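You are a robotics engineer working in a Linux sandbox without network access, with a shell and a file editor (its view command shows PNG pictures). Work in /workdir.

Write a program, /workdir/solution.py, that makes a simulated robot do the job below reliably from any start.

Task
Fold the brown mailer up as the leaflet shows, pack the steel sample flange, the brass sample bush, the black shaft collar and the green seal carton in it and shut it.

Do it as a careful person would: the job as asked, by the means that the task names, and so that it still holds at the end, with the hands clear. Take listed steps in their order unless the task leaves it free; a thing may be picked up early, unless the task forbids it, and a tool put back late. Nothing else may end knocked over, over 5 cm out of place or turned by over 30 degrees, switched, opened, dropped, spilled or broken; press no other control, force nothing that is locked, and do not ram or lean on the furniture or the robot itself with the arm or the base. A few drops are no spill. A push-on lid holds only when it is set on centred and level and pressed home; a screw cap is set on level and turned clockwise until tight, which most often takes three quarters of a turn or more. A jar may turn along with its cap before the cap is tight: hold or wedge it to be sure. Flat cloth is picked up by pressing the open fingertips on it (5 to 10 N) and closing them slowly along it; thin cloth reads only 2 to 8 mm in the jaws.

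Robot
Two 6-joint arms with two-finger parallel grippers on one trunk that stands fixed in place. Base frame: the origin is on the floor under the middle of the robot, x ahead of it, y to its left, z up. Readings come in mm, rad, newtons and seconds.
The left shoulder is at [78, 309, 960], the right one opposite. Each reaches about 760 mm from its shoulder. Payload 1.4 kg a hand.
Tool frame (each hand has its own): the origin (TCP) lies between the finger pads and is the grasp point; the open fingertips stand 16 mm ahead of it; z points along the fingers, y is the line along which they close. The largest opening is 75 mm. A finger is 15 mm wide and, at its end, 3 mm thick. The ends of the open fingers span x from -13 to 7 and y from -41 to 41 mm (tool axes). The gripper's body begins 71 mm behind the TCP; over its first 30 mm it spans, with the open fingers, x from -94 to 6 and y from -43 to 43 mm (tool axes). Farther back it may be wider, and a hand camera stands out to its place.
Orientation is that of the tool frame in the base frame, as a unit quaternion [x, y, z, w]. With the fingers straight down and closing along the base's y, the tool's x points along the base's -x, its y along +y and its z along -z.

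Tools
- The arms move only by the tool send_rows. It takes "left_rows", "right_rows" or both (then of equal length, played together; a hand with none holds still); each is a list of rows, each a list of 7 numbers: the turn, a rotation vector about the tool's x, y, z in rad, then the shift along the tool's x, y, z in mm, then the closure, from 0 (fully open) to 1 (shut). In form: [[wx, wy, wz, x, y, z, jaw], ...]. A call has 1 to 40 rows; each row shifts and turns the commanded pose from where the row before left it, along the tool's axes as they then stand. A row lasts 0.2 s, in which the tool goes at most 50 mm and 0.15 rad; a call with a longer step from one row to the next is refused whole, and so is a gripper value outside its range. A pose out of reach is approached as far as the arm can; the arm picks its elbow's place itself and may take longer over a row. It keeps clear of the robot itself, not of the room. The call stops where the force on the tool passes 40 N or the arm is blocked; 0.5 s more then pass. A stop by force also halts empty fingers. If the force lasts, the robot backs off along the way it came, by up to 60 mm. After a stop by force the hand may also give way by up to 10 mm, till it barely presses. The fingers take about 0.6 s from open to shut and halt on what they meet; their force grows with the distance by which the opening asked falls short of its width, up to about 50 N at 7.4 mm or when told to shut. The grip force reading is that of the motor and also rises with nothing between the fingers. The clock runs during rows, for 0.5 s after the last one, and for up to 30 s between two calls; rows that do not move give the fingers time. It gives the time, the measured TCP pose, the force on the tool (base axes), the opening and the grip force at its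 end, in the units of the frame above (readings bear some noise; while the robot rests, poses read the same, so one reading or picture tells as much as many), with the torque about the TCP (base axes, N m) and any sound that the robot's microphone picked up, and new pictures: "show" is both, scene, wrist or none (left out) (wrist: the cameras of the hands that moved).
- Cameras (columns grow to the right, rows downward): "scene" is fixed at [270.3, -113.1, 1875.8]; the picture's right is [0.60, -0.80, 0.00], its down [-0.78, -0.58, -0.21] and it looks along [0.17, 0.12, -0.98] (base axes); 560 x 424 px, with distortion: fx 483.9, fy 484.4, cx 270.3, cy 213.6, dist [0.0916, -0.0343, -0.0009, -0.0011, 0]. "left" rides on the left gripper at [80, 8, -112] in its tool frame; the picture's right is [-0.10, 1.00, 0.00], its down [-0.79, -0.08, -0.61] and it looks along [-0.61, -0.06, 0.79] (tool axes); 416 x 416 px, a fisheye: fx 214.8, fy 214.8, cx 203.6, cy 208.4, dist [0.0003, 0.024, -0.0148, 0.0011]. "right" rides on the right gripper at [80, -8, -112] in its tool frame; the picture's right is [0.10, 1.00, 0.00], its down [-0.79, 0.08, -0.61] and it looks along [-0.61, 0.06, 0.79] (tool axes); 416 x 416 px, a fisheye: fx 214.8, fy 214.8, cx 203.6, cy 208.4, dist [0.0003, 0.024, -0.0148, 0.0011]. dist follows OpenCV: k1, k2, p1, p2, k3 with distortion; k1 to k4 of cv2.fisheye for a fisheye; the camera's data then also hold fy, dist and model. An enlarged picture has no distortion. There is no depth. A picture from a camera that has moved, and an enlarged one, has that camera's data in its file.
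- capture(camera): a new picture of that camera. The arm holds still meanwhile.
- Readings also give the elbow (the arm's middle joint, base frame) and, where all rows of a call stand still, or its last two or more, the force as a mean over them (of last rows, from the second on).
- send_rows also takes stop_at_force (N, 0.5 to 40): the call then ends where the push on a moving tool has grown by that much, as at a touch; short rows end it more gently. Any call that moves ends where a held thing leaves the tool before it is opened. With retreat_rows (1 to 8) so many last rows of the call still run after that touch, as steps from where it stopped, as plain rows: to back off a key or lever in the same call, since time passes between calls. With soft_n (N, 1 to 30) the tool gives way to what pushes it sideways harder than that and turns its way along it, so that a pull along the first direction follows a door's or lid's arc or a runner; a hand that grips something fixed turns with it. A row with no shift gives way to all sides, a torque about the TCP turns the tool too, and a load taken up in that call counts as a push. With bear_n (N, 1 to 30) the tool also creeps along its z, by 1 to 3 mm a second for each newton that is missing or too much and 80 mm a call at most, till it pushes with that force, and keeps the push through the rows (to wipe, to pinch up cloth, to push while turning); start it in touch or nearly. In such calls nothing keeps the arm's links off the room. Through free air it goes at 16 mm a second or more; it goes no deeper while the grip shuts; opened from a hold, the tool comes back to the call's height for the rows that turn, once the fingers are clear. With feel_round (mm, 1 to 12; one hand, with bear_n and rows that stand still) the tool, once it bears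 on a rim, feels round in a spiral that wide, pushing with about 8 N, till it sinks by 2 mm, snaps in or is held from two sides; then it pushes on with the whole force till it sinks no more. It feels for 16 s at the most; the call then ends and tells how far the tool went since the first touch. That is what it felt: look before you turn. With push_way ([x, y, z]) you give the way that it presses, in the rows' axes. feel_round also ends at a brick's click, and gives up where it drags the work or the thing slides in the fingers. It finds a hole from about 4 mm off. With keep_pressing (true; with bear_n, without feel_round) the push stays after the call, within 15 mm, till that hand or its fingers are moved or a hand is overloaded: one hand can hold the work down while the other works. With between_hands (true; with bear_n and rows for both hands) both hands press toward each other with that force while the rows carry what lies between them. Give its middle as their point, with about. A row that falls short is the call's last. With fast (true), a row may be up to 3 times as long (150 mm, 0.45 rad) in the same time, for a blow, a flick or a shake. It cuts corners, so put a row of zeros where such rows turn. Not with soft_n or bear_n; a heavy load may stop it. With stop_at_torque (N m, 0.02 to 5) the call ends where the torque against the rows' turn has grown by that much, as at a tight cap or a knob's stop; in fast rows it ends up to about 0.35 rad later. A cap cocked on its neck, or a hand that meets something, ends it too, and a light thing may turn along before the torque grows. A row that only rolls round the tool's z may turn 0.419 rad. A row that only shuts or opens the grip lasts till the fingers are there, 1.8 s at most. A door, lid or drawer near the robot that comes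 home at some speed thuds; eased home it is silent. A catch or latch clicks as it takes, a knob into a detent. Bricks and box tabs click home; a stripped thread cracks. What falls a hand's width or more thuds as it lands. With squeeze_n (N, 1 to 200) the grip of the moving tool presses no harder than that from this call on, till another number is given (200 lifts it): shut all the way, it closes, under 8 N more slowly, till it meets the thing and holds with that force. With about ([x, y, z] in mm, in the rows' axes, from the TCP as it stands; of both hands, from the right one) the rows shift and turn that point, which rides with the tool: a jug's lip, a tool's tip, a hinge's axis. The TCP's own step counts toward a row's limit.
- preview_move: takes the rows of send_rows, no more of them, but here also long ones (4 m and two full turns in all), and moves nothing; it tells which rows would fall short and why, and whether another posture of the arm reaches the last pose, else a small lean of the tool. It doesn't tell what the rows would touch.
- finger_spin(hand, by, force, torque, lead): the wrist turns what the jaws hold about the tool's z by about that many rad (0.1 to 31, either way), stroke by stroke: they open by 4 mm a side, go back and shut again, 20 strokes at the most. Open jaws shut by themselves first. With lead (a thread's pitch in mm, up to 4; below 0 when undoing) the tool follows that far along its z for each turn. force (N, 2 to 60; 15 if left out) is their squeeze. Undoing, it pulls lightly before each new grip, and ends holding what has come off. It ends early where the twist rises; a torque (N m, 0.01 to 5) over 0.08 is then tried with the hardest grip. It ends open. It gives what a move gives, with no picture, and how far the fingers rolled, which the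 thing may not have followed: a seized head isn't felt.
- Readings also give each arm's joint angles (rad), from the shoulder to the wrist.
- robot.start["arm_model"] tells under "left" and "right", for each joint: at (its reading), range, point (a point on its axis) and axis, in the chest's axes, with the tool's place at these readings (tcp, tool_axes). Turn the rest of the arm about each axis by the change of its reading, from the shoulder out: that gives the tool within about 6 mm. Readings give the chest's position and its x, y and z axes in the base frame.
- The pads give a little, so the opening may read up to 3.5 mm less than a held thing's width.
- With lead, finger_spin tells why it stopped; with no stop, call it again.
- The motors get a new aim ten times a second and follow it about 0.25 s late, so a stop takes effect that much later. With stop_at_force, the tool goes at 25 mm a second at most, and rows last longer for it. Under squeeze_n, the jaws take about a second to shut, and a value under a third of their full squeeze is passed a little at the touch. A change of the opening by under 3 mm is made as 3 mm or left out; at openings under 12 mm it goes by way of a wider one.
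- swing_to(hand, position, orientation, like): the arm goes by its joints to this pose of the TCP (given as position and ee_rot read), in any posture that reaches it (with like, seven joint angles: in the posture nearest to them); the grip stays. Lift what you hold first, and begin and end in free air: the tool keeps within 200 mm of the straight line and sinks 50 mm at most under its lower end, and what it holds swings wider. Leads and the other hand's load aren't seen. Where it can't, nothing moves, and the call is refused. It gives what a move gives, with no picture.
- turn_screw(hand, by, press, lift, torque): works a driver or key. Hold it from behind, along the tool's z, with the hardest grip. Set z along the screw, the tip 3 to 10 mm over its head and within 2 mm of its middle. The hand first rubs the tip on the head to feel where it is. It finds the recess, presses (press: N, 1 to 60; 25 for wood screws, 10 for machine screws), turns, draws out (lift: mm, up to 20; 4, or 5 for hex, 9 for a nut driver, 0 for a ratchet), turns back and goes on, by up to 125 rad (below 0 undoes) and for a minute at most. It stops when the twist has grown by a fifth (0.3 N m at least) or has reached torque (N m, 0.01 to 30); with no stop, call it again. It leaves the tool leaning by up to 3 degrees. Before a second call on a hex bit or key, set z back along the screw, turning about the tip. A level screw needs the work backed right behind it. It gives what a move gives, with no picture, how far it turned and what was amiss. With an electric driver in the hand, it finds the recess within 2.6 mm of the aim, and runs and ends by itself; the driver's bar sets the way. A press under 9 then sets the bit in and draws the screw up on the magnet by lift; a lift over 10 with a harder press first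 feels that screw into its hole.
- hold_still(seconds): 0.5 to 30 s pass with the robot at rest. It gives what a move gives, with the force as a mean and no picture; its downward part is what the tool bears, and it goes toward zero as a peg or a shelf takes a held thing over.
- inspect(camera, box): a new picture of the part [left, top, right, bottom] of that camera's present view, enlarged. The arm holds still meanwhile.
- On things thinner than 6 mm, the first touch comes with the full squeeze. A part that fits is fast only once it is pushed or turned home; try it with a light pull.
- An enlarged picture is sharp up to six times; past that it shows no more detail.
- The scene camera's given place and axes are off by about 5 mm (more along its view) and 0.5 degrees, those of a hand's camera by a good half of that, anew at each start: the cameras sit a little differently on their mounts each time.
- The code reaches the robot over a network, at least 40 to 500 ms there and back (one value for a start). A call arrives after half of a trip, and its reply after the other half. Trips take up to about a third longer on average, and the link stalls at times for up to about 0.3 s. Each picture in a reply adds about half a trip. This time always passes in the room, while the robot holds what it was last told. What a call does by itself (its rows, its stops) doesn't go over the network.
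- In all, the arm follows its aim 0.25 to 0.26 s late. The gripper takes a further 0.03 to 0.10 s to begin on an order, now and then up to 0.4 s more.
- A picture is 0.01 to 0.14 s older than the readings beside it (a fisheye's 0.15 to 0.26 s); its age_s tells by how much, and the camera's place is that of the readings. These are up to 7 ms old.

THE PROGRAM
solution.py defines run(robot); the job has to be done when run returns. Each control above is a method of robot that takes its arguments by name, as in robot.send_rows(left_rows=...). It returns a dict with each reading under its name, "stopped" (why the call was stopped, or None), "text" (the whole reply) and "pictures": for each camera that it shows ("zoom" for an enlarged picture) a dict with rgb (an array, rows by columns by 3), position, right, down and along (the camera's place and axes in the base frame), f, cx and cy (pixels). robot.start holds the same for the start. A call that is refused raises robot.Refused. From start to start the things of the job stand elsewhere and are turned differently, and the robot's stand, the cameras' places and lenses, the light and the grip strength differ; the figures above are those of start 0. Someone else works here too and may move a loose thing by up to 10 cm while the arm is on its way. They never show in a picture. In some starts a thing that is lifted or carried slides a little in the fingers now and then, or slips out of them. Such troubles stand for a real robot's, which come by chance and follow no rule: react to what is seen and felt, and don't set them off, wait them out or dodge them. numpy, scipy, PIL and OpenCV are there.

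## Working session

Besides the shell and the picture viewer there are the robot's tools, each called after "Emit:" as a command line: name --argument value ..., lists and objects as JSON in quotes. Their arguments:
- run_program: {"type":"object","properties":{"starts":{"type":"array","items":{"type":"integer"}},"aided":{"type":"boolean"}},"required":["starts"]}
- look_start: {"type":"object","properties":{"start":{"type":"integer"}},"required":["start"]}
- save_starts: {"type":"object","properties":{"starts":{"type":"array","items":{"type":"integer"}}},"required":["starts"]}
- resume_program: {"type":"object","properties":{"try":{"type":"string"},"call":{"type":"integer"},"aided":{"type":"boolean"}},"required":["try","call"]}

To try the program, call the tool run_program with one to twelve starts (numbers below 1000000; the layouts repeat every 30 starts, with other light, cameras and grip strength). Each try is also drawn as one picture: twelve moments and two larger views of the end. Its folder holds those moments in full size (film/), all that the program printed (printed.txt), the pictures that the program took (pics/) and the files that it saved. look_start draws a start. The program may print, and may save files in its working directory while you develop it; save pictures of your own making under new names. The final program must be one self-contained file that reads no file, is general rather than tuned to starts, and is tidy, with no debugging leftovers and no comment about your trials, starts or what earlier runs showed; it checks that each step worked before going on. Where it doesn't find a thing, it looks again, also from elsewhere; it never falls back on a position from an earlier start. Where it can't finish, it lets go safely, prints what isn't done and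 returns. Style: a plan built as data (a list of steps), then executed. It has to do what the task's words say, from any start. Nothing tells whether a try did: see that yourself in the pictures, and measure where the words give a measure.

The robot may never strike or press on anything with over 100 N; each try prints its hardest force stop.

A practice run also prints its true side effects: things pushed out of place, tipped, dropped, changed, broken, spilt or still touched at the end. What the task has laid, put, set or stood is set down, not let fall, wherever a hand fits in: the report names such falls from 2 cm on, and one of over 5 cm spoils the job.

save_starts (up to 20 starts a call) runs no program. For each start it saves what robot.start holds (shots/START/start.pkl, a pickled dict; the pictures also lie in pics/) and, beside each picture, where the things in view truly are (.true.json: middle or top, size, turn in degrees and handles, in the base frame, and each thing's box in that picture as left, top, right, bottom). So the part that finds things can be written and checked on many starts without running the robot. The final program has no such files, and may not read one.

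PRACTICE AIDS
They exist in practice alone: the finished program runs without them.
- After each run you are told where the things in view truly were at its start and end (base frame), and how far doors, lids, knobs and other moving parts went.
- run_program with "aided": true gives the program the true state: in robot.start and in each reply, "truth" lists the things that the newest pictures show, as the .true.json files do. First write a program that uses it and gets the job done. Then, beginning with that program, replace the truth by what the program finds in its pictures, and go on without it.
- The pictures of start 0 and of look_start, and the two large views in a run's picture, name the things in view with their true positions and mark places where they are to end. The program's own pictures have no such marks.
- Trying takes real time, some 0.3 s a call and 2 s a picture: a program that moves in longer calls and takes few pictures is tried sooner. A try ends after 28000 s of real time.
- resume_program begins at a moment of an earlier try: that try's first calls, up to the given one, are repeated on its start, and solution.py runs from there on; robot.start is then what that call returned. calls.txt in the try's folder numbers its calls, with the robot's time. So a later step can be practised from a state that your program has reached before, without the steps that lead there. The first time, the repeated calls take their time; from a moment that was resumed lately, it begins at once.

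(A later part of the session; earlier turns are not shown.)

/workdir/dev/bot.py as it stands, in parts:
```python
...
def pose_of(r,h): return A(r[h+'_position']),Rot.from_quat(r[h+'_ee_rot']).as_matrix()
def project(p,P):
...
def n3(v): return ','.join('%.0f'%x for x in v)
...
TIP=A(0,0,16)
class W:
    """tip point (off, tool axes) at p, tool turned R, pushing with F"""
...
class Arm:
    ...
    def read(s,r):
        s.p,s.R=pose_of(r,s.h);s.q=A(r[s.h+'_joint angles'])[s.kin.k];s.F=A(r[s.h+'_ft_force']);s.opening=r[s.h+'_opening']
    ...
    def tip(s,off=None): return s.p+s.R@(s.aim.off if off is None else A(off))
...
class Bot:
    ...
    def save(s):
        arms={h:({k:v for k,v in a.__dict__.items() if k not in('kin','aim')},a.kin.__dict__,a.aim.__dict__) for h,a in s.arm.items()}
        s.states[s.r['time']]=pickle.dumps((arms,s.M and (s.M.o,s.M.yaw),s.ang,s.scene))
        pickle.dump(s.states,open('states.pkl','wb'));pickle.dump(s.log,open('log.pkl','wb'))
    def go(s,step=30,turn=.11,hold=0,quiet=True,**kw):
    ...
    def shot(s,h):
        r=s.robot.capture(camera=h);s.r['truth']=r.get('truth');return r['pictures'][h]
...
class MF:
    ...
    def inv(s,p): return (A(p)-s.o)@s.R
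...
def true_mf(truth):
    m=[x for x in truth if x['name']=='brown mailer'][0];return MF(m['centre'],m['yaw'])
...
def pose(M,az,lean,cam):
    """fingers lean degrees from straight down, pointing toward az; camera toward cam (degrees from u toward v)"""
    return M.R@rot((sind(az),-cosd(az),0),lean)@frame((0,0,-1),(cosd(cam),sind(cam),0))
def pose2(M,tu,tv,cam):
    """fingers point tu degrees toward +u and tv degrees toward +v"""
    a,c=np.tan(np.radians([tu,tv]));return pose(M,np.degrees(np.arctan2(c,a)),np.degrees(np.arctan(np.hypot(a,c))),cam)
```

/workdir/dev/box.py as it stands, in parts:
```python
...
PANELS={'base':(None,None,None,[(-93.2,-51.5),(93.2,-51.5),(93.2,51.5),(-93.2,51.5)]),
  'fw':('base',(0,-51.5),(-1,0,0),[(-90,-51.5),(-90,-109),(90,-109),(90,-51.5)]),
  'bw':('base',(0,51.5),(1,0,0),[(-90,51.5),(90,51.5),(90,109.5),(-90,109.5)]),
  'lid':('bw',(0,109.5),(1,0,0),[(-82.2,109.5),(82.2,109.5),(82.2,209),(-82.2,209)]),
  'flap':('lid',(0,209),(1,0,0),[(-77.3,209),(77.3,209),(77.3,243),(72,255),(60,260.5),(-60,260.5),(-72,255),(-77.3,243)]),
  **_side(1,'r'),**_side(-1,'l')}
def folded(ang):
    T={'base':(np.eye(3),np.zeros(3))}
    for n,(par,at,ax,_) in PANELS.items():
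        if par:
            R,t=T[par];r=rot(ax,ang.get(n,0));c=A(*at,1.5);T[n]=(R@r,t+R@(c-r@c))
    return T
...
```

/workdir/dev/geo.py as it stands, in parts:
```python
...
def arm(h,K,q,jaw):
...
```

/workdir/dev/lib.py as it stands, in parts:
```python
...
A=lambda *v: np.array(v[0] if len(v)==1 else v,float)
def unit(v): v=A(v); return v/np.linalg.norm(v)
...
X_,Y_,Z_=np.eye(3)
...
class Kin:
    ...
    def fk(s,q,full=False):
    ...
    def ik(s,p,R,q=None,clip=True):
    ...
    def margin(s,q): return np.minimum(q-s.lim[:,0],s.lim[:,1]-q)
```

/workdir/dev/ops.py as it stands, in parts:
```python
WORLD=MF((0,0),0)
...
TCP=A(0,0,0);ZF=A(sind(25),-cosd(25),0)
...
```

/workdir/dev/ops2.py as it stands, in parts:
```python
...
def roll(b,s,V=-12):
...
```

View /tmp/a.png

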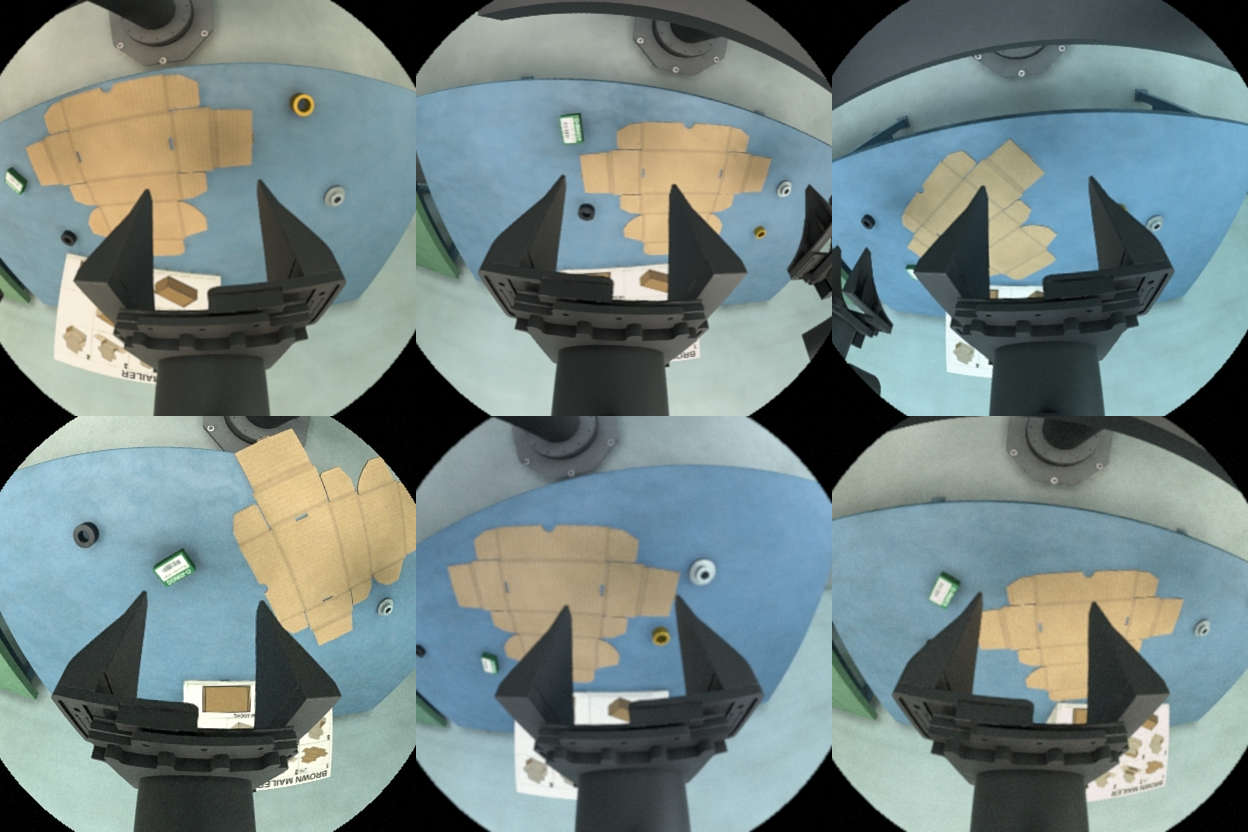

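```bash
cd /workdir && cat > dev/see.py <<'E'
from scipy.ndimage import map_coordinates
def outline(step=5):
    out={}
    for n,(_,_,_,poly) in PANELS.items():
        P=A(poly);pts=[];tan=[]
        for a,b in zip(P,np.roll(P,-1,0)):
            k=max(1,int(np.linalg.norm(b-a)/step));pts+=[a+(b-a)*(i+.5)/k for i in range(k)];tan+=[unit(b-a)]*k
        pts,tan=np.c_[pts,np.zeros(len(pts))],np.c_[tan,np.zeros(len(tan))]
        ring=np.vstack([a+(b-a)*np.linspace(0,1,6)[:-1,None] for a,b in zip(P,np.roll(P,-1,0))])
        plain=~((np.abs(pts[:,0])<14)&(pts[:,1]<-108))&~((np.abs(pts[:,0])>212)&(np.abs(pts[:,1])<13))
        out[n]=(np.c_[ring,np.zeros(len(ring))],pts[plain],tan[plain])
    return out
OUTLINE=outline()
def shifted(cam,x):
    """the camera turned by x[3:] (degrees) about itself and shifted by x[:3]"""
    R=Rot.from_rotvec(np.radians(x[3:6])).as_matrix()
    return {**cam,'position':cam['position']+x[:3],**{k:R@cam[k] for k in('right','down','along')}}
def silhouette(cam,M,ang):
    """(panel, point, pixel, outward normal) along the card's outline in the picture"""
    T=folded(ang);S=3;h,w=cam['rgb'].shape[:2];mask=np.zeros((h*S,w*S),np.uint8);rows=[]
    pix=lambda n,P:project(cam,(P@T[n][0].T+T[n][1])@M.R.T+M.o)
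    for n,(ring,pts,tan) in OUTLINE.items():
        lo,hi=[np.round(((np.clip(pix(n,ring+z*Z_),-3000,3000)+.5)*S-.5)*8).astype(np.int32) for z in(0,3)]
        for q in[lo,hi,*np.stack([lo,np.roll(lo,1,0),np.roll(hi,1,0),hi],1)]: cv2.fillPoly(mask,[q],1,shift=3)
        for z in(0,3):
            P=pts+z*Z_;c=pix(n,P);t=pix(n,P+tan)-c;t/=np.linalg.norm(t,axis=1,keepdims=True)+1e-9
            rows+=[(np.full(len(P),n,'U4'),P,c,sg*t[:,::-1]*[1,-1]) for sg in(1,-1)]
    name,P,c,nr=[np.concatenate(x) for x in zip(*rows)]
    at=lambda d:map_coordinates(mask,((c+nr*d+.5)*S-.5).T[::-1],order=0,cval=2)
    keep=(at(.7)==0)&(at(3)==0)&(at(-.7)==1)
    return name[keep],P[keep],c[keep],nr[keep],mask[1::S,1::S]
def warmth(rgb):
    f=cv2.GaussianBlur(rgb.astype(np.float32),(0,0),.7)+6
    return np.log(f[...,0]/f[...,2]),f[...,0]-f[...,2]
def find_edges(maps,c,nr,reach):
    """signed distance along each normal to the nearest step from card to table, nan where there is none"""
    t=np.arange(-reach-3,reach+3.1,.5);xy=(c[:,None]+nr[:,None]*t[:,None]).transpose(2,0,1)[::-1]
    w,d=[map_coordinates(m,xy,order=1,cval=0) for m in maps]
    mid=(d[:,:-11]+d[:,11:])/2;a,b=d[:,5:-6]-mid,d[:,6:-5]-mid
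    ok=(w[:,:-11]>.18)&(w[:,11:]<-.22)&(a>0)&(b<=0)
    s=np.where(ok,t[5:-6]+.5*a/np.maximum(a-b,1e-6),np.inf);s=s[np.arange(len(s)),np.abs(s).argmin(1)]
    return np.where(np.isfinite(s),s,np.nan)
def fit(cam,M,ang,cam_sd=(0,0),box_sd=(0,0),ang_sd={},reaches=(14,9,5,3,3)):
    """adjusts camera, box place and hinge angles within the given spreads till the outline lies on the picture's"""
    names=list(ang_sd);sd=np.r_[[cam_sd[0]]*3,[cam_sd[1]]*3,[box_sd[0]]*2,box_sd[1],[ang_sd[n] for n in names]];free=np.flatnonzero(sd)
    maps=warmth(cam['rgb']);x=np.zeros(len(sd))
    def model(x): return shifted(cam,x),MF(M.o[:2]+x[6:8],M.yaw+x[8]),{**ang,**{n:ang.get(n,0)+v for n,v in zip(names,x[9:])}}
    for reach in reaches:
        name,P,c,nr,_=silhouette(*model(x));s=find_edges(maps,c,nr,reach);ok=np.isfinite(s);total=len(s)
        name,P,nr,goal=name[ok],P[ok],nr[ok],c[ok]+nr[ok]*s[ok,None];groups={n:name==n for n in set(name)}
        def miss(x):
            k,m,a=model(x);T=folded(a);Q=np.zeros_like(P)
            for n,g in groups.items(): Q[g]=P[g]@T[n][0].T+T[n][1]
            return ((project(k,Q@m.R.T+m.o)-goal)*nr).sum(1)
        r=miss(x);J=np.stack([(miss(x+.05*np.eye(len(x))[i])-r)/.05 for i in free],1);d=np.zeros(len(free))
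        for _ in range(6):
            wt=.25/(1+((r+J@d)/(reach/5))**2)/(reach/5)**2;H=J.T@(J*wt[:,None])+np.diag(sd[free]**-2.)
            d=-np.linalg.solve(H,J.T@(wt*r)+x[free]/sd[free]**2)
        x[free]+=d
    r=miss(x);err=np.zeros(len(x));err[free]=np.sqrt(np.diag(np.linalg.inv(H)))
    return dict(zip(('cam','M','ang'),model(x)),x=x,err=err,n=int((np.abs(r)<1).sum()),total=total,rms=float(np.sqrt(np.mean(np.minimum(r*r,4)))) if len(r) else 9,name=name,P=P,r=r)
E
cat > dev/v.py <<'E'
import sys,json,glob
for f in('lib','box','bot','see'): exec(open(f'/workdir/dev/{f}.py').read())
DRY=True
def load(path):
    c=json.load(open(path[:-4]+'.json'));c={k:A(v) if isinstance(v,list) else v for k,v in c.items()};c['rgb']=np.array(Image.open(path).convert('RGB'));return c
def truth(path): return json.load(open(path[:-4]+'.true.json'))['things']
def overlay(f,S=2,extra=None):
    im=cv2.resize(f['cam']['rgb'],None,fx=S,fy=S,interpolation=cv2.INTER_CUBIC)
    for c in silhouette(f['cam'],f['M'],f['ang'])[2]: cv2.circle(im,tuple(np.round((c+.5)*S-.5).astype(int).tolist()),1,(255,0,0),-1)
    return im
def sheet(ims,cols):
    h=max(i.shape[0] for i in ims);w=max(i.shape[1] for i in ims);W=Image.new('RGB',(w*cols,h*-(-len(ims)//cols)))
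    for i,m in enumerate(ims): W.paste(Image.fromarray(m),(i%cols*w,i//cols*h))
    W.save('/tmp/a.png')
E
cat > /tmp/t.py <<'E'
exec(open('/workdir/dev/v.py').read())
ims=[];res={}
for s in range(0,30):
    st=pickle.load(open(f'/workdir/shots/{s}/start.pkl','rb'));M=true_mf(truth(f'/workdir/shots/{s}/pics/000_scene.png'));line='%2d'%s
    for h in('scene','left','right'):
        c=st['pictures'][h];t=time.time()
        f=fit(c,M,{},cam_sd=(8,3) if h!='scene' else (6,.6),reaches=(24,20,14,9,5,3,3))
        if h=='scene': line+=' S %d/%d %.2f'%(f['n'],f['total'],f['rms']);continue
        p,R=pose_of(st,h);Re=Rot.from_rotvec(np.radians(f['x'][3:6])).as_matrix();tip=p+R@TIP
        e=f['cam']['position']+Re@(tip-c['position'])-tip
        line+=' | %d/%d %.2f tip %s rot %s'%(f['n'],f['total'],f['rms'],n3(e),f['x'][3:6])
        if s in(3,7,11) : ims.append(overlay(f,1.5))
        if f['n']>100:
            for n,P,r in zip(f['name'],f['P'],f['r']): res.setdefault((n,*P[:2].round()),[]).append(r)
    print(line)
sheet(ims,3);print(time.time()-t)
pickle.dump(res,open('/tmp/res.pkl','wb'))
E
python3 /tmp/t.py
```

```text
 0 S 425/538 0.35 | 150/166 0.32 tip 1,-5,-4 rot [ 1.2  2.3 -1.2] | 9/386 0.37 tip -5,-5,-4 rot [-2.4  1.8  0.5]
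 1 S 344/494 0.41 | 254/381 0.39 tip -1,3,-5 rot [ 0.2  2.  -0.5] | 114/135 0.24 tip -3,5,0 rot [0.  1.5 0.5]
 2 S 284/548 0.36 | 226/360 0.50 tip 4,4,-3 rot [-0.   2.6 -4.7] | 280/414 0.37 tip 0,-3,-3 rot [-0.2  1.   1. ]
 3 S 237/518 0.39 | 68/390 0.20 tip -0,3,-6 rot [0.1 0.8 1.3] | 257/378 0.37 tip 2,1,-3 rot [ 0.5 -2.3 -0.1]
 4 S 483/534 0.30 | 124/137 0.24 tip 5,-3,-0 rot [-1.7  0.6  1.4] | 216/355 0.33 tip -2,-5,-6 rot [-2.3 -1.2 -2.5]
 5 S 302/530 0.35 | 285/327 0.36 tip 5,-13,-2 rot [-4.   1.8  4. ] | 306/402 0.35 tip 4,13,-7 rot [ 2.2 -4.7  1.8]
 6 S 352/524 0.45 | 281/352 0.32 tip 2,-3,-4 rot [ 1.  -1.2 -0.4] | 253/351 0.28 tip 5,2,-3 rot [ 1.6 -3.3  2.6]
 7 S 354/526 0.29 | 307/370 0.32 tip -1,1,-2 rot [-1.  -0.3 -3.3] | 319/384 0.37 tip 3,-2,-0 rot [-2.1  0.1  1.1]
 8 S 218/278 0.45 | 284/394 0.47 tip -1,-1,2 rot [ 0.4 -1.2  0.2] | 313/430 0.35 tip 2,-5,-5 rot [-1.   0.8  0.8]
 9 S 335/515 0.40 | 256/333 0.43 tip 5,-11,-5 rot [-1.5 -3.8  0.2] | 284/352 0.31 tip -1,1,1 rot [-1.8 -1.9 -1.3]
10 S 284/522 0.48 | 272/346 0.44 tip -0,2,1 rot [-0.8  1.1  3.1] | 269/348 0.29 tip 5,2,-7 rot [-0.4 -1.  -1.3]
11 S 371/533 0.43 | 283/378 0.33 tip -2,1,-1 rot [ 1.6 -0.1  0.8] | 257/337 0.42 tip 2,1,-0 rot [ 1.1 -0.3 -1.8]
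12 S 373/509 0.43 | 229/325 0.42 tip -5,-0,1 rot [-0.1 -0.3  1.8] | 286/393 0.33 tip 1,-11,-4 rot [-4.3  2.7  0.6]
13 S 380/535 0.32 | 250/346 0.35 tip 6,3,-3 rot [-0.   0.3  0.5] | 360/412 0.41 tip 1,3,1 rot [-0.3 -3.2 -5. ]
14 S 390/505 0.42 | 295/379 0.37 tip 2,-6,-5 rot [ 0.1 -2.9 -0.1] | 311/332 0.34 tip -4,-0,1 rot [ 0.  -1.8 -2.7]
15 S 355/533 0.39 | 313/413 0.44 tip -1,7,-1 rot [1.4 3.5 0.4] | 365/429 0.29 tip 2,-5,-2 rot [ 0.1  2.2 -1.3]
16 S 152/545 0.20 | 194/369 0.39 tip 4,-4,-4 rot [-1.1 -0.7  0.3] | 206/361 0.37 tip 8,7,-7 rot [ 1.3 -4.   0.7]
17 S 307/543 0.34 | 261/404 0.40 tip 2,3,-0 rot [ 1.7 -1.9 -0.9] | 274/383 0.34 tip 3,-3,-3 rot [-0.3  1.5 -0.9]
18 S 274/510 0.37 | 314/401 0.41 tip 4,18,-4 rot [1.9 5.7 0.2] | 305/388 0.41 tip 3,-2,-5 rot [-0.9  1.5 -0.5]
19 S 291/541 0.33 | 148/184 0.37 tip 2,5,-2 rot [ 1.2 -1.8  0.9] | 258/403 0.36 tip 1,-23,-6 rot [-6.   4.1 -0.3]
20 S 328/525 0.38 | 293/347 0.40 tip 6,-14,-7 rot [-0.3 -6.2 -0.5] | 290/375 0.39 tip 7,2,-4 rot [ 1.4 -2.1  2.2]
21 S 146/420 0.47 | 297/359 0.40 tip 1,1,-3 rot [ 2.9 -0.3 -2.7] | 283/371 0.27 tip 4,8,-4 rot [2.1 1.5 0.2]
22 S 378/527 0.32 | 290/349 0.43 tip -4,0,3 rot [-0.2 -1.3 -1.4] | 323/403 0.43 tip 4,3,-4 rot [-1.4 -5.1  0.4]
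23 S 384/528 0.43 | 264/407 0.31 tip 3,3,-7 rot [-1.  -3.2 -1.6] | 229/316 0.34 tip -2,-1,-0 rot [-1.1  0.9  1.4]
24 S 371/518 0.42 | 231/284 0.35 tip 1,-3,-0 rot [-0.8  1.4  3.5] | 273/364 0.29 tip 1,-0,-1 rot [0.8 0.4 0.5]
25 S 468/520 0.32 | 245/276 0.29 tip 4,-5,-1 rot [-3.  -1.7  0.9] | 212/231 0.35 tip 4,3,1 rot [ 2.2  0.8 -0.9]
26 S 359/532 0.41 | 295/384 0.30 tip 2,7,-3 rot [ 4.1  1.1 -1.4] | 207/316 0.31 tip 2,-1,-5 rot [ 0.4  0.4 -0.1]
27 S 197/419 0.42 | 260/407 0.46 tip -2,11,-4 rot [2.3 4.1 0.7] | 279/433 0.44 tip 3,12,-4 rot [ 1.3 -5.   2. ]
28 S 355/514 0.29 | 317/391 0.32 tip 1,3,-1 rot [ 1.   0.1 -0.7] | 257/275 0.32 tip 0,5,-1 rot [ 1.9 -0.2 -3.3]
29 S 406/517 0.37 | 237/392 0.43 tip 1,1,-2 rot [ 1.2  1.1 -0.2] | 234/293 0.36 tip 2,1,-1 rot [-1.4 -0.5 -0.1]
1.5318450927734375
```

```bash
cd /workdir; cat > dev/t25.py <<'E'
def run(robot):
    b=Bot(robot);M=b.M=true_mf(robot.start['truth']);rng=np.random.default_rng(1);data=[]
    park={h:W(A(330,sg*470,930),pose2(WORLD,0,0,180)) for h,sg in(('left',1),('right',-1))}
    b.go(**park,step=45,turn=.14)
    for h,sg in(('left',1),('right',-1)):
        a=b.arm[h];n=0
        while n<22:
            R=pose(WORLD,rng.uniform(0,360),rng.uniform(0,55),180-sg*rng.uniform(-60,130));p=A(rng.uniform(320,520),sg*rng.uniform(-60,220),rng.uniform(790,880))
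            q,e=a.kin.ik(p,R,a.kin.q0)
            if e>1 or a.kin.margin(q).min()<.2: continue
            cam=p+R@A(80,0,-112);d=unit(M.P(0,50,0)-cam)
            if d@R@A(-.45,0,.89)<.86: continue
            Q=[a.qd+(q-a.qd)*t for t in np.linspace(0,1,9)[1:]];P=[a.kin.fk(x,True) for x in Q]
            C=np.array([np.vstack([x[0]+A([80,0,-112],[-94,0,-70],[0,0,16],[-44,0,-166])@x[1].T,x[3][3]]) for x in P])
            if C[...,2].min()<775 or C[...,0].min()<215 or C[...,0].max()>600: continue
            b.go(**{h:[W(x[0],x[1],off=TCP) for x in P]},step=45,turn=.14,hold=3);n+=1
            if not DRY: data.append((h,b.shot(h),{k:v for k,v in b.r.items() if k not in('pictures','text')},a.way.copy(),a.qd.copy(),a.cmd))
        b.go(**{h:[W(a.tip(TIP)+Z_*60),park[h]]},step=45,turn=.14)
    if not DRY: pickle.dump((data,robot.start['truth'],robot.start['arm_model'],robot.start['chest position']),open('cal.pkl','wb'))
E
for s in 19 18 5; do python3 dev/dry.py dev/t25.py $s | grep -E "<<<<|UNR|Error" | head -5; done; sh dev/mk.sh dev/t25.py; cat dev/mk.sh
```

```text
  l+r guard 444 hands 99 table 225 minx 180 joint 0.09    <<<<
#!/bin/sh
cd /workdir; cat dev/lib.py dev/box.py dev/bot.py dev/ops.py dev/ops2.py $@ > solution.py
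```

Emit:
run_program --starts '[19,18,5]' --aided true

```text
start 19: the program ran to its end; ended at 191 s after 91 calls; force stops 0; side effects: none; picture: runs/043_start19/film.png
truly, at the start (base frame, mm): brown mailer middle [489.0, 8.0, 721.0], turned 47.0 degrees; steel sample flange middle [636.0, 334.0, 729.0], turned -141.0 degrees; brown mailer inside top [487.0, 11.0, 723.0], turned 47.0 degrees; brass sample bush middle [448.0, 278.0, 730.0], turned -3.0 degrees; black shaft collar middle [612.0, -355.0, 729.0], turned -134.0 degrees; green seal carton middle [504.0, -324.0, 729.0], turned 122.0 degrees; brown mailer left inner wall middle [362.0, -128.0, 721.0], turned to -0.0 degrees (shut 90.0, open 0.0); brown mailer left wall top middle [383.0, -105.0, 721.0], turned to -0.0 degrees (shut 90.0, open 0.0); brown mailer left outer wall middle [406.0, -81.0, 721.0], turned to -0.0 degrees (shut 90.0, open 0.0); brown mailer left back ear middle [355.0, -20.0, 721.0], turned to 0.0 degrees (shut 90.0, open 0.0); brown mailer left front ear middle [470.0, -128.0, 721.0], turned to -0.0 degrees (shut 90.0, open 0.0); brown mailer left lid wing middle [302.0, 42.0, 721.0], turned to 0.0 degrees (shut 90.0, open 0.0); brown mailer back wall middle [431.0, 63.0, 721.0], turned to -0.0 degrees (shut 90.0, open 0.0); brown mailer front wall middle [548.0, -47.0, 721.0], turned to 0.0 degrees (shut 90.0, open 0.0); brown mailer lid middle [373.0, 117.0, 721.0], turned to -0.0 degrees (shut 90.0, open 0.0); brown mailer tuck flap middle [318.0, 169.0, 721.0], turned to -0.0 degrees (shut 90.0, open 0.0)
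truly, at the end (base frame, mm): brown mailer middle [489.0, 8.0, 721.0], turned 47.0 degrees; steel sample flange middle [636.0, 334.0, 729.0], turned -141.0 degrees; brown mailer inside top [487.0, 11.0, 723.0], turned 47.0 degrees; brass sample bush middle [448.0, 278.0, 730.0], turned -3.0 degrees; black shaft collar middle [612.0, -355.0, 729.0], turned -134.0 degrees; green seal carton middle [504.0, -324.0, 729.0], turned 122.0 degrees; brown mailer right lid wing middle [443.0, 193.0, 721.0], turned to 0.0 degrees (shut 90.0, open 0.0); brown mailer tuck flap middle [318.0, 169.0, 721.0], turned to -0.0 degrees (shut 90.0, open 0.0); brown mailer left inner wall middle [362.0, -128.0, 721.0], turned to -0.0 degrees (shut 90.0, open 0.0); brown mailer left wall top middle [383.0, -105.0, 721.0], turned to -0.0 degrees (shut 90.0, open 0.0); brown mailer left front ear middle [470.0, -128.0, 721.0], turned to -0.0 degrees (shut 90.0, open 0.0); brown mailer lid middle [373.0, 117.0, 721.0], turned to -0.0 degrees (shut 90.0, open 0.0); brown mailer right back ear middle [509.0, 144.0, 721.0], turned to 0.0 degrees (shut 90.0, open 0.0); brown mailer left outer wall middle [406.0, -81.0, 721.0], turned to -0.0 degrees (shut 90.0, open 0.0)
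truly, parts that move: brown mailer left inner wall turns from 90 (shut) to 0 (open) degrees: -0 at the start, -0 to -0 on the way, -0 at the end; brown mailer left wall top turns from 90 (shut) to 0 (open) degrees: -0 at the start, -0 to -0 on the way, -0 at the end; brown mailer left outer wall turns from 90 (shut) to 0 (open) degrees: -0 at the start, -0 to -0 on the way, -0 at the end; brown mailer left back ear turns from 90 (shut) to 0 (open) degrees: 0 at the start, 0 to 0 on the way, 0 at the end; brown mailer left front ear turns from 90 (shut) to 0 (open) degrees: -0 at the start, -0 to -0 on the way, -0 at the end; brown mailer left lid wing turns from 90 (shut) to 0 (open) degrees: 0 at the start, 0 to 0 on the way, 0 at the end; brown mailer back wall turns from 90 (shut) to 0 (open) degrees: -0 at the start, -0 to -0 on the way, -0 at the end; brown mailer front wall turns from 90 (shut) to 0 (open) degrees: 0 at the start, 0 to 0 on the way, 0 at the end

start 18: the program ran to its end; ended at 180 s after 91 calls; force stops 0; side effects: none; picture: runs/043_start18/film.png
truly, at the start (base frame, mm): brown mailer middle [342.0, -94.0, 721.0], turned -82.0 degrees; steel sample flange middle [280.0, 221.0, 729.0], turned 166.0 degrees; brown mailer inside top [346.0, -93.0, 723.0], turned -82.0 degrees; brass sample bush middle [354.0, 233.0, 730.0], turned -38.0 degrees; black shaft collar middle [445.0, -372.0, 729.0], turned 124.0 degrees; green seal carton middle [354.0, -369.0, 729.0], turned 108.0 degrees; brown mailer left inner wall middle [315.0, 91.0, 721.0], turned to -0.0 degrees (shut 90.0, open 0.0); brown mailer left wall top middle [320.0, 60.0, 721.0], turned to -0.0 degrees (shut 90.0, open 0.0); brown mailer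 right outer wall middle [360.0, -215.0, 721.0], turned to -0.0 degrees (shut 90.0, open 0.0); brown mailer right wall top middle [365.0, -247.0, 721.0], turned to -0.0 degrees (shut 90.0, open 0.0); brown mailer right front ear middle [280.0, -216.0, 721.0], turned to -0.0 degrees (shut 90.0, open 0.0); brown mailer left outer wall middle [324.0, 28.0, 721.0], turned to -0.0 degrees (shut 90.0, open 0.0); brown mailer right inner wall middle [369.0, -278.0, 721.0], turned to -0.0 degrees (shut 90.0, open 0.0); brown mailer left back ear middle [404.0, 29.0, 721.0], turned to 0.0 degrees (shut 90.0, open 0.0); brown mailer left front ear middle [248.0, 6.0, 721.0], turned to -0.0 degrees (shut 90.0, open 0.0); brown mailer right back ear middle [437.0, -193.0, 721.0], turned to 0.0 degrees (shut 90.0, open 0.0)
truly, at the end (base frame, mm): brown mailer middle [342.0, -94.0, 721.0], turned -82.0 degrees; steel sample flange middle [280.0, 221.0, 729.0], turned 166.0 degrees; brown mailer inside top [346.0, -93.0, 723.0], turned -82.0 degrees; brass sample bush middle [354.0, 233.0, 730.0], turned -38.0 degrees; black shaft collar middle [445.0, -372.0, 729.0], turned 124.0 degrees; green seal carton middle [354.0, -369.0, 729.0], turned 108.0 degrees; brown mailer right inner wall middle [369.0, -278.0, 721.0], turned to -0.0 degrees (shut 90.0, open 0.0); brown mailer right wall top middle [365.0, -247.0, 721.0], turned to -0.0 degrees (shut 90.0, open 0.0); brown mailer right outer wall middle [360.0, -215.0, 721.0], turned to -0.0 degrees (shut 90.0, open 0.0); brown mailer right front ear middle [280.0, -216.0, 721.0], turned to -0.0 degrees (shut 90.0, open 0.0); brown mailer right back ear middle [437.0, -193.0, 721.0], turned to 0.0 degrees (shut 90.0, open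 0.0); brown mailer right lid wing middle [515.0, -172.0, 721.0], turned to 0.0 degrees (shut 90.0, open 0.0); brown mailer left inner wall middle [315.0, 91.0, 721.0], turned to -0.0 degrees (shut 90.0, open 0.0); brown mailer front wall middle [263.0, -105.0, 721.0], turned to 0.0 degrees (shut 90.0, open 0.0)
truly, parts that move: brown mailer left inner wall turns from 90 (shut) to 0 (open) degrees: -0 at the start, -0 to -0 on the way, -0 at the end; brown mailer left wall top turns from 90 (shut) to 0 (open) degrees: -0 at the start, -0 to -0 on the way, -0 at the end; brown mailer right outer wall turns from 90 (shut) to 0 (open) degrees: -0 at the start, -0 to -0 on the way, -0 at the end; brown mailer right wall top turns from 90 (shut) to 0 (open) degrees: -0 at the start, -0 to -0 on the way, -0 at the end; brown mailer right front ear turns from 90 (shut) to 0 (open) degrees: -0 at the start, -0 to -0 on the way, -0 at the end; brown mailer left outer wall turns from 90 (shut) to 0 (open) degrees: -0 at the start, -0 to -0 on the way, -0 at the end; brown mailer right inner wall turns from 90 (shut) to 0 (open) degrees: -0 at the start, -0 to -0 on the way, -0 at the end; brown mailer left back ear turns from 90 (shut) to 0 (open) degrees: 0 at the start, 0 to 0 on the way, 0 at the end

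start 5: the program ran to its end; ended at 182 s after 91 calls; force stops 0; side effects: none; picture: runs/043_start5/film.png
truly, at the start (base frame, mm): brown mailer middle [381.0, 29.0, 721.0], turned -103.0 degrees; steel sample flange middle [369.0, 367.0, 729.0], turned -158.0 degrees; brown mailer inside top [385.0, 28.0, 723.0], turned -103.0 degrees; brass sample bush middle [642.0, 194.0, 730.0], turned 106.0 degrees; black shaft collar middle [421.0, -310.0, 729.0], turned -79.0 degrees; green seal carton middle [534.0, -273.0, 729.0], turned -59.0 degrees; brown mailer right wall top middle [345.0, -122.0, 721.0], turned to -0.0 degrees (shut 90.0, open 0.0); brown mailer right inner wall middle [338.0, -153.0, 721.0], turned to -0.0 degrees (shut 90.0, open 0.0); brown mailer right outer wall middle [353.0, -91.0, 721.0], turned to -0.0 degrees (shut 90.0, open 0.0); brown mailer right front ear middle [278.0, -63.0, 721.0], turned to -0.0 degrees (shut 90.0, open 0.0); brown mailer right back ear middle [432.0, -99.0, 721.0], turned to 0.0 degrees (shut 90.0, open 0.0); brown mailer front wall middle [302.0, 47.0, 721.0], turned to 0.0 degrees (shut 90.0, open 0.0); brown mailer back wall middle [459.0, 10.0, 721.0], turned to -0.0 degrees (shut 90.0, open 0.0); brown mailer right lid wing middle [513.0, -108.0, 721.0], turned to 0.0 degrees (shut 90.0, open 0.0); brown mailer lid middle [536.0, -8.0, 721.0], turned to -0.0 degrees (shut 90.0, open 0.0); brown mailer left front ear middle [329.0, 156.0, 721.0], turned to -0.0 degrees (shut 90.0, open 0.0)
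truly, at the end (base frame, mm): brown mailer middle [381.0, 29.0, 721.0], turned -103.0 degrees; steel sample flange middle [369.0, 367.0, 729.0], turned -158.0 degrees; brown mailer inside top [385.0, 28.0, 723.0], turned -103.0 degrees; brass sample bush middle [642.0, 194.0, 730.0], turned 106.0 degrees; black shaft collar middle [421.0, -310.0, 729.0], turned -79.0 degrees; green seal carton middle [534.0, -273.0, 729.0], turned -59.0 degrees; brown mailer left inner wall middle [423.0, 210.0, 721.0], turned to -0.0 degrees (shut 90.0, open 0.0); brown mailer left wall top middle [416.0, 180.0, 721.0], turned to -0.0 degrees (shut 90.0, open 0.0); brown mailer left front ear middle [329.0, 156.0, 721.0], turned to -0.0 degrees (shut 90.0, open 0.0); brown mailer left outer wall middle [408.0, 148.0, 721.0], turned to -0.0 degrees (shut 90.0, open 0.0); brown mailer right inner wall middle [338.0, -153.0, 721.0], turned to -0.0 degrees (shut 90.0, open 0.0); brown mailer right wall top middle [345.0, -122.0, 721.0], turned to -0.0 degrees (shut 90.0, open 0.0); brown mailer left back ear middle [483.0, 120.0, 721.0], turned to 0.0 degrees (shut 90.0, open 0.0); brown mailer right outer wall middle [353.0, -91.0, 721.0], turned to -0.0 degrees (shut 90.0, open 0.0)
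truly, parts that move: brown mailer right wall top turns from 90 (shut) to 0 (open) degrees: -0 at the start, -0 to -0 on the way, -0 at the end; brown mailer right inner wall turns from 90 (shut) to 0 (open) degrees: -0 at the start, -0 to -0 on the way, -0 at the end; brown mailer right outer wall turns from 90 (shut) to 0 (open) degrees: -0 at the start, -0 to -0 on the way, -0 at the end; brown mailer right front ear turns from 90 (shut) to 0 (open) degrees: -0 at the start, -0 to -0 on the way, -0 at the end; brown mailer right back ear turns from 90 (shut) to 0 (open) degrees: 0 at the start, 0 to 0 on the way, 0 at the end; brown mailer front wall turns from 90 (shut) to 0 (open) degrees: 0 at the start, 0 to 0 on the way, 0 at the end; brown mailer back wall turns from 90 (shut) to 0 (open) degrees: -0 at the start, -0 to -0 on the way, -0 at the end; brown mailer right lid wing turns from 90 (shut) to 0 (open) degrees: 0 at the start, 0 to 0 on the way, 0 at the end
```

```bash
cd /workdir && cat > /tmp/t.py <<'E'
exec(open('/workdir/dev/v.py').read())
from multiprocessing import Pool
def one(a):
    (h,c,r,way,qd,cmd),M=a
    f=fit(c,M,{},cam_sd=(8,3),reaches=(30,24,20,14,9,5,3,3));f.pop('M');f['cam']={k:v for k,v in f['cam'].items() if k!='rgb'};return f
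for s in(19,18,5):
    data,tr,am,ch=pickle.load(open(f'/workdir/runs/043_start{s}/cal.pkl','rb'));M=true_mf(tr)
    F=Pool(2).map(one,[(d,M) for d in data]);pickle.dump(F,open(f'/tmp/F{s}.pkl','wb'))
    if s==19:
      for (h,c,r,way,qd,cmd),f in zip(data,F):
        p,R=pose_of(r,h);Re=Rot.from_rotvec(np.radians(f['x'][3:6])).as_matrix();tip=p+R@TIP
        e=f['cam']['position']+Re@(tip-c['position'])-tip;K=Kin(am[h],A(ch));q=A(r[h+'_joint angles'])[K.k];pk,Rk,J,_=K.fk(q,True)
        dq=np.linalg.solve(J,np.r_[e,np.radians(f['x'][3:6])])
        print(h[0],f['n'],'%.2f'%f['rms'],'tip',n3(e),'rot',f['x'][3:6],'dq',np.degrees(dq),'way',n3(way),'q',n3(np.degrees(q)),'fk',n3(pk-p))
E
python3 /tmp/t.py
```

```text
l 166 0.52 tip 1,-8,1 rot [-0.4 -2.4  1.4] dq [ 1.8 -1.4  1.7 -3.4  1.6  2.8] way 1,-1,1,-1,-1,1 q 25,9,130,23,76,-18 fk -0,0,-0
l 216 0.47 tip -1,-11,-7 rot [-1.4 -2.6  1.4] dq [ 1.2 -0.3  1.6 -3.5  0.6  2.8] way 1,1,-1,1,1,-1 q 45,42,74,71,103,-37 fk -0,-0,-0
l 184 0.45 tip -2,-10,1 rot [-1.8 -1.9  1.2] dq [ 1.3  0.1  0.4 -2.3  1.8  2. ] way 1,-1,1,-1,1,1 q 54,24,105,18,114,4 fk -0,-0,0
l 217 0.51 tip -0,-11,-1 rot [-1.6 -2.4  0.9] dq [ 1.7 -0.1  0.7 -2.3  1.3  2.6] way -1,-1,1,1,1,1 q 44,12,120,31,115,13 fk -0,0,-0
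l 173 0.60 tip -2,-10,-3 rot [-0.3 -2.6  1.2] dq [ 1.6 -1.9  3.7 -4.8  0.8  2.9] way -1,1,-1,1,-1,-1 q 31,47,65,74,77,-69 fk 0,0,-0
l 141 0.61 tip -3,-8,-4 rot [-0.8 -2.5  1.1] dq [ 1.1 -2.   4.5 -4.9  0.1  2.2] way -1,-1,1,-1,1,-1 q 22,46,75,59,94,-80 fk -0,1,-0
l 164 0.62 tip -1,-9,-4 rot [-0.3 -2.6  1. ] dq [ 1.2 -1.6  3.6 -4.5  0.7  2.2] way -1,1,-1,-1,-1,1 q 21,48,74,58,90,-41 fk 0,-0,0
l 190 0.52 tip 0,-9,1 rot [-1.  -2.4  1.4] dq [ 1.9 -1.   1.4 -3.1  1.8  2.8] way 1,-1,1,-1,-1,1 q 35,3,127,26,88,-17 fk 0,-0,1
l 183 0.49 tip -3,-7,6 rot [-0.3 -2.2  1.3] dq [ 2.  -2.2  2.9 -4.6  2.1  3.1] way -1,1,1,-1,-1,-1 q 13,13,146,-15,55,-41 fk -0,-0,-0
l 109 0.42 tip -2,-9,-2 rot [-1.  -2.   1.3] dq [ 1.4 -0.4  1.3 -3.1  0.9  2.6] way 1,1,-1,1,1,-1 q 46,36,95,46,89,-51 fk -0,0,0
l 144 0.55 tip 2,-10,-5 rot [-0.7 -2.4  0.9] dq [ 1.2 -0.2  1.3 -3.6  1.2  2.1] way -1,1,-1,1,-1,1 q 41,38,90,49,81,26 fk -1,-0,-0
l 139 0.51 tip -4,-8,3 rot [-1.4 -2.2  1.1] dq [ 1.9 -0.9  2.2 -4.2  1.8  2.5] way -1,-1,1,-1,-1,-1 q 35,18,134,-6,82,-57 fk -1,-0,-1
l 210 0.52 tip 4,-8,-2 rot [-1.3 -2.1  1.3] dq [ 0.7 -0.1  0.8 -2.8  1.   1.9] way 1,1,-1,1,1,1 q 45,28,97,45,99,56 fk -0,-0,0
l 179 0.50 tip 3,-8,-4 rot [-0.1 -2.6  1.1] dq [ 1.1 -0.9  2.  -3.8  0.9  2.2] way -1,1,-1,1,-1,-1 q 23,40,85,54,83,11 fk -0,-0,-0
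l 197 0.51 tip 4,-8,-4 rot [-1.  -2.4  1.3] dq [ 0.7 -0.2  1.1 -3.   0.8  2. ] way 1,1,-1,1,1,1 q 41,43,76,59,101,46 fk 0,0,-0
l 171 0.52 tip -5,-9,2 rot [-1.6 -2.1  1. ] dq [ 1.7 -0.6  1.6 -3.   1.7  2.3] way -1,-1,1,-1,1,-1 q 36,22,118,0,107,-61 fk -0,-0,-0
l 131 0.46 tip 3,-5,-6 rot [-0.  -2.1  0.9] dq [ 0.6 -0.7  2.3 -4.3  1.   1.7] way -1,1,-1,1,-1,1 q 26,53,76,47,63,72 fk -0,-0,-0
l 190 0.57 tip -3,-7,-1 rot [-1.  -2.4  1.4] dq [ 1.3 -1.2  2.6 -3.7  0.9  2.6] way 1,-1,1,-1,1,-1 q 28,26,105,36,97,-74 fk -0,-0,-0
l 162 0.56 tip 1,-9,-3 rot [-0.7 -2.7  1.4] dq [ 1.3 -0.7  1.6 -3.   0.9  2.7] way 1,1,-1,1,1,1 q 30,32,96,49,102,-18 fk -0,-0,-0
l 177 0.49 tip -1,-8,6 rot [-0.6 -2.3  1.3] dq [ 1.9 -1.8  2.2 -3.6  2.   2.7] way -1,-1,1,-1,-1,-1 q 18,11,142,-8,70,-30 fk -0,-0,-0
l 146 0.35 tip 6,-4,-3 rot [-1.3 -2.5  1.5] dq [ 0.1 -1.   2.5 -3.5  0.6  1.8] way 1,1,-1,1,1,1 q 40,67,41,75,118,73 fk -0,0,-0
l 218 0.50 tip 4,-7,-3 rot [-0.5 -2.3  1.2] dq [ 0.8 -0.6  1.5 -3.   1.   1.9] way -1,-1,1,-1,-1,-1 q 30,38,76,59,97,54 fk 0,-0,0
r 170 0.51 tip -1,-21,-16 rot [-6.1  5.5 -1.2] dq [-1.3  4.1 -6.   9.8  2.2 -1. ] way 1,1,1,-1,-1,1 q 31,39,94,28,86,74 fk -0,0,-0
r 108 0.31 tip 0,-22,-1 rot [-4.4  3.8 -0.2] dq [-1.6  3.4 -5.4  7.6  2.  -1.5] way -1,1,-1,1,-1,-1 q 28,50,76,53,85,-52 fk -0,-0,0
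r 134 0.49 tip -6,-16,-13 rot [-5.4  6.  -1. ] dq [-0.6  4.9 -7.7 10.7  2.4 -0.5] way -1,1,1,-1,-1,1 q 25,50,76,34,82,22 fk -0,0,0
r 197 0.46 tip -3,-18,-10 rot [-5.8  6.1 -0.3] dq [-1.   5.5 -7.8 10.8  2.6 -1.3] way -1,-1,1,1,-1,-1 q 25,42,81,48,61,-19 fk 1,-0,1
r 179 0.28 tip 16,-32,-4 rot [-7.9  0.7 -0.5] dq [-3.4  2.6 -1.3  4.3  3.2 -3.7] way 1,-1,1,-1,1,-1 q 58,28,109,35,113,-43 fk -0,-0,-0
r 175 0.38 tip 11,-33,-1 rot [-8.1  1.8  0. ] dq [-2.2  3.6 -5.4  9.4  3.6 -2.3] way -1,1,-1,1,-1,1 q 52,54,67,58,87,-10 fk -0,0,0
r 165 0.48 tip 2,-25,-16 rot [-7.   5.1 -0.6] dq [-2.   5.  -6.  10.3  2.2 -2.3] way -1,-1,1,-1,-1,-1 q 36,28,98,38,62,-54 fk 0,1,1
r 194 0.34 tip -2,-20,-7 rot [-5.9  5.1 -0.4] dq [-1.1  4.7 -6.6  9.4  2.5 -1.2] way -1,1,-1,1,1,1 q 29,40,82,48,81,-4 fk -0,-0,-0
r 172 0.41 tip -4,-3,-15 rot [-4.   7.7 -0.7] dq [ 0.3  5.1 -8.4 11.5  2.5  0.2] way -1,1,1,-1,-1,1 q 12,50,83,26,52,27 fk -0,-0,-0
r 176 0.47 tip -4,-17,-15 rot [-5.   6.5 -1.3] dq [-1.1  4.6 -6.4  9.9  2.1 -0.6] way 1,-1,1,-1,1,-1 q 22,40,98,21,73,14 fk 0,-0,0
r 51 0.45 tip -5,-15,-1 rot [-4.   3.2 -1.2] dq [-0.7  2.5 -3.3  5.3  2.6  0.5] way -1,1,-1,1,1,-1 q 20,42,77,60,93,-77 fk 0,0,-0
r 187 0.48 tip -2,-22,-16 rot [-5.8  5.7 -1.2] dq [-1.4  4.7 -5.9  9.3  2.1 -1.1] way 1,-1,1,-1,-1,1 q 28,37,87,35,78,7 fk -0,0,-0
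r 201 0.40 tip 3,-29,-11 rot [-7.   4.3 -1.1] dq [-2.   4.4 -6.   9.7  2.3 -1.7] way 1,1,-1,1,1,-1 q 40,43,69,52,79,-2 fk -1,0,-0
r 178 0.48 tip -3,-20,-13 rot [-6.2  5.7 -0.8] dq [-1.1  4.5 -7.  10.9  2.3 -1.2] way -1,1,1,-1,-1,1 q 30,46,85,29,73,19 fk -0,-0,-0
r 156 0.45 tip 3,-29,-10 rot [-7.1  4.4 -0.8] dq [-2.3  4.1 -5.   9.4  2.6 -2.2] way 1,-1,1,1,-1,-1 q 37,35,96,38,72,-2 fk 0,0,0
r 168 0.40 tip 4,-6,-25 rot [-4.2  7.4 -1.4] dq [-0.3  4.  -6.4 10.9  1.8 -0.2] way -1,1,1,-1,-1,1 q 20,39,111,-13,60,62 fk 0,0,0
r 155 0.63 tip 10,-31,-4 rot [-7.3  1.7 -0.3] dq [-2.5  2.7 -2.3  5.4  3.3 -2.4] way 1,-1,-1,1,1,1 q 51,34,88,58,113,61 fk -0,0,0
r 211 0.44 tip -1,-23,-6 rot [-6.4  4.4 -0.5] dq [-1.2  4.6 -6.6  9.1  2.8 -1.1] way -1,1,-1,1,-1,-1 q 34,43,69,59,94,34 fk 0,0,0
r 135 0.38 tip -5,-7,-17 rot [-3.3  7.5 -0.9] dq [ 0.1  5.9 -8.2 10.   2.2  0.5] way -1,-1,1,-1,-1,-1 q 10,41,92,33,62,-75 fk 0,0,-0
r 157 0.39 tip -2,-21,-11 rot [-5.7  5.6 -1.1] dq [-1.3  4.6 -7.3 10.3  2.1 -0.8] way 1,1,-1,1,1,1 q 29,47,80,36,90,41 fk -0,-0,-0
r 167 0.30 tip 1,-20,-1 rot [-5.7  5.3  0.3] dq [-1.3  5.5 -7.4  9.5  3.1 -1.4] way -1,-1,1,1,-1,-1 q 25,38,88,61,73,-52 fk -0,-0,0
r 201 0.35 tip -1,-22,-15 rot [-5.2  5.8 -1.2] dq [-1.9  4.7 -4.9  8.   1.7 -1.5] way 1,-1,1,-1,1,1 q 27,25,109,25,81,-13 fk -0,0,-1
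```

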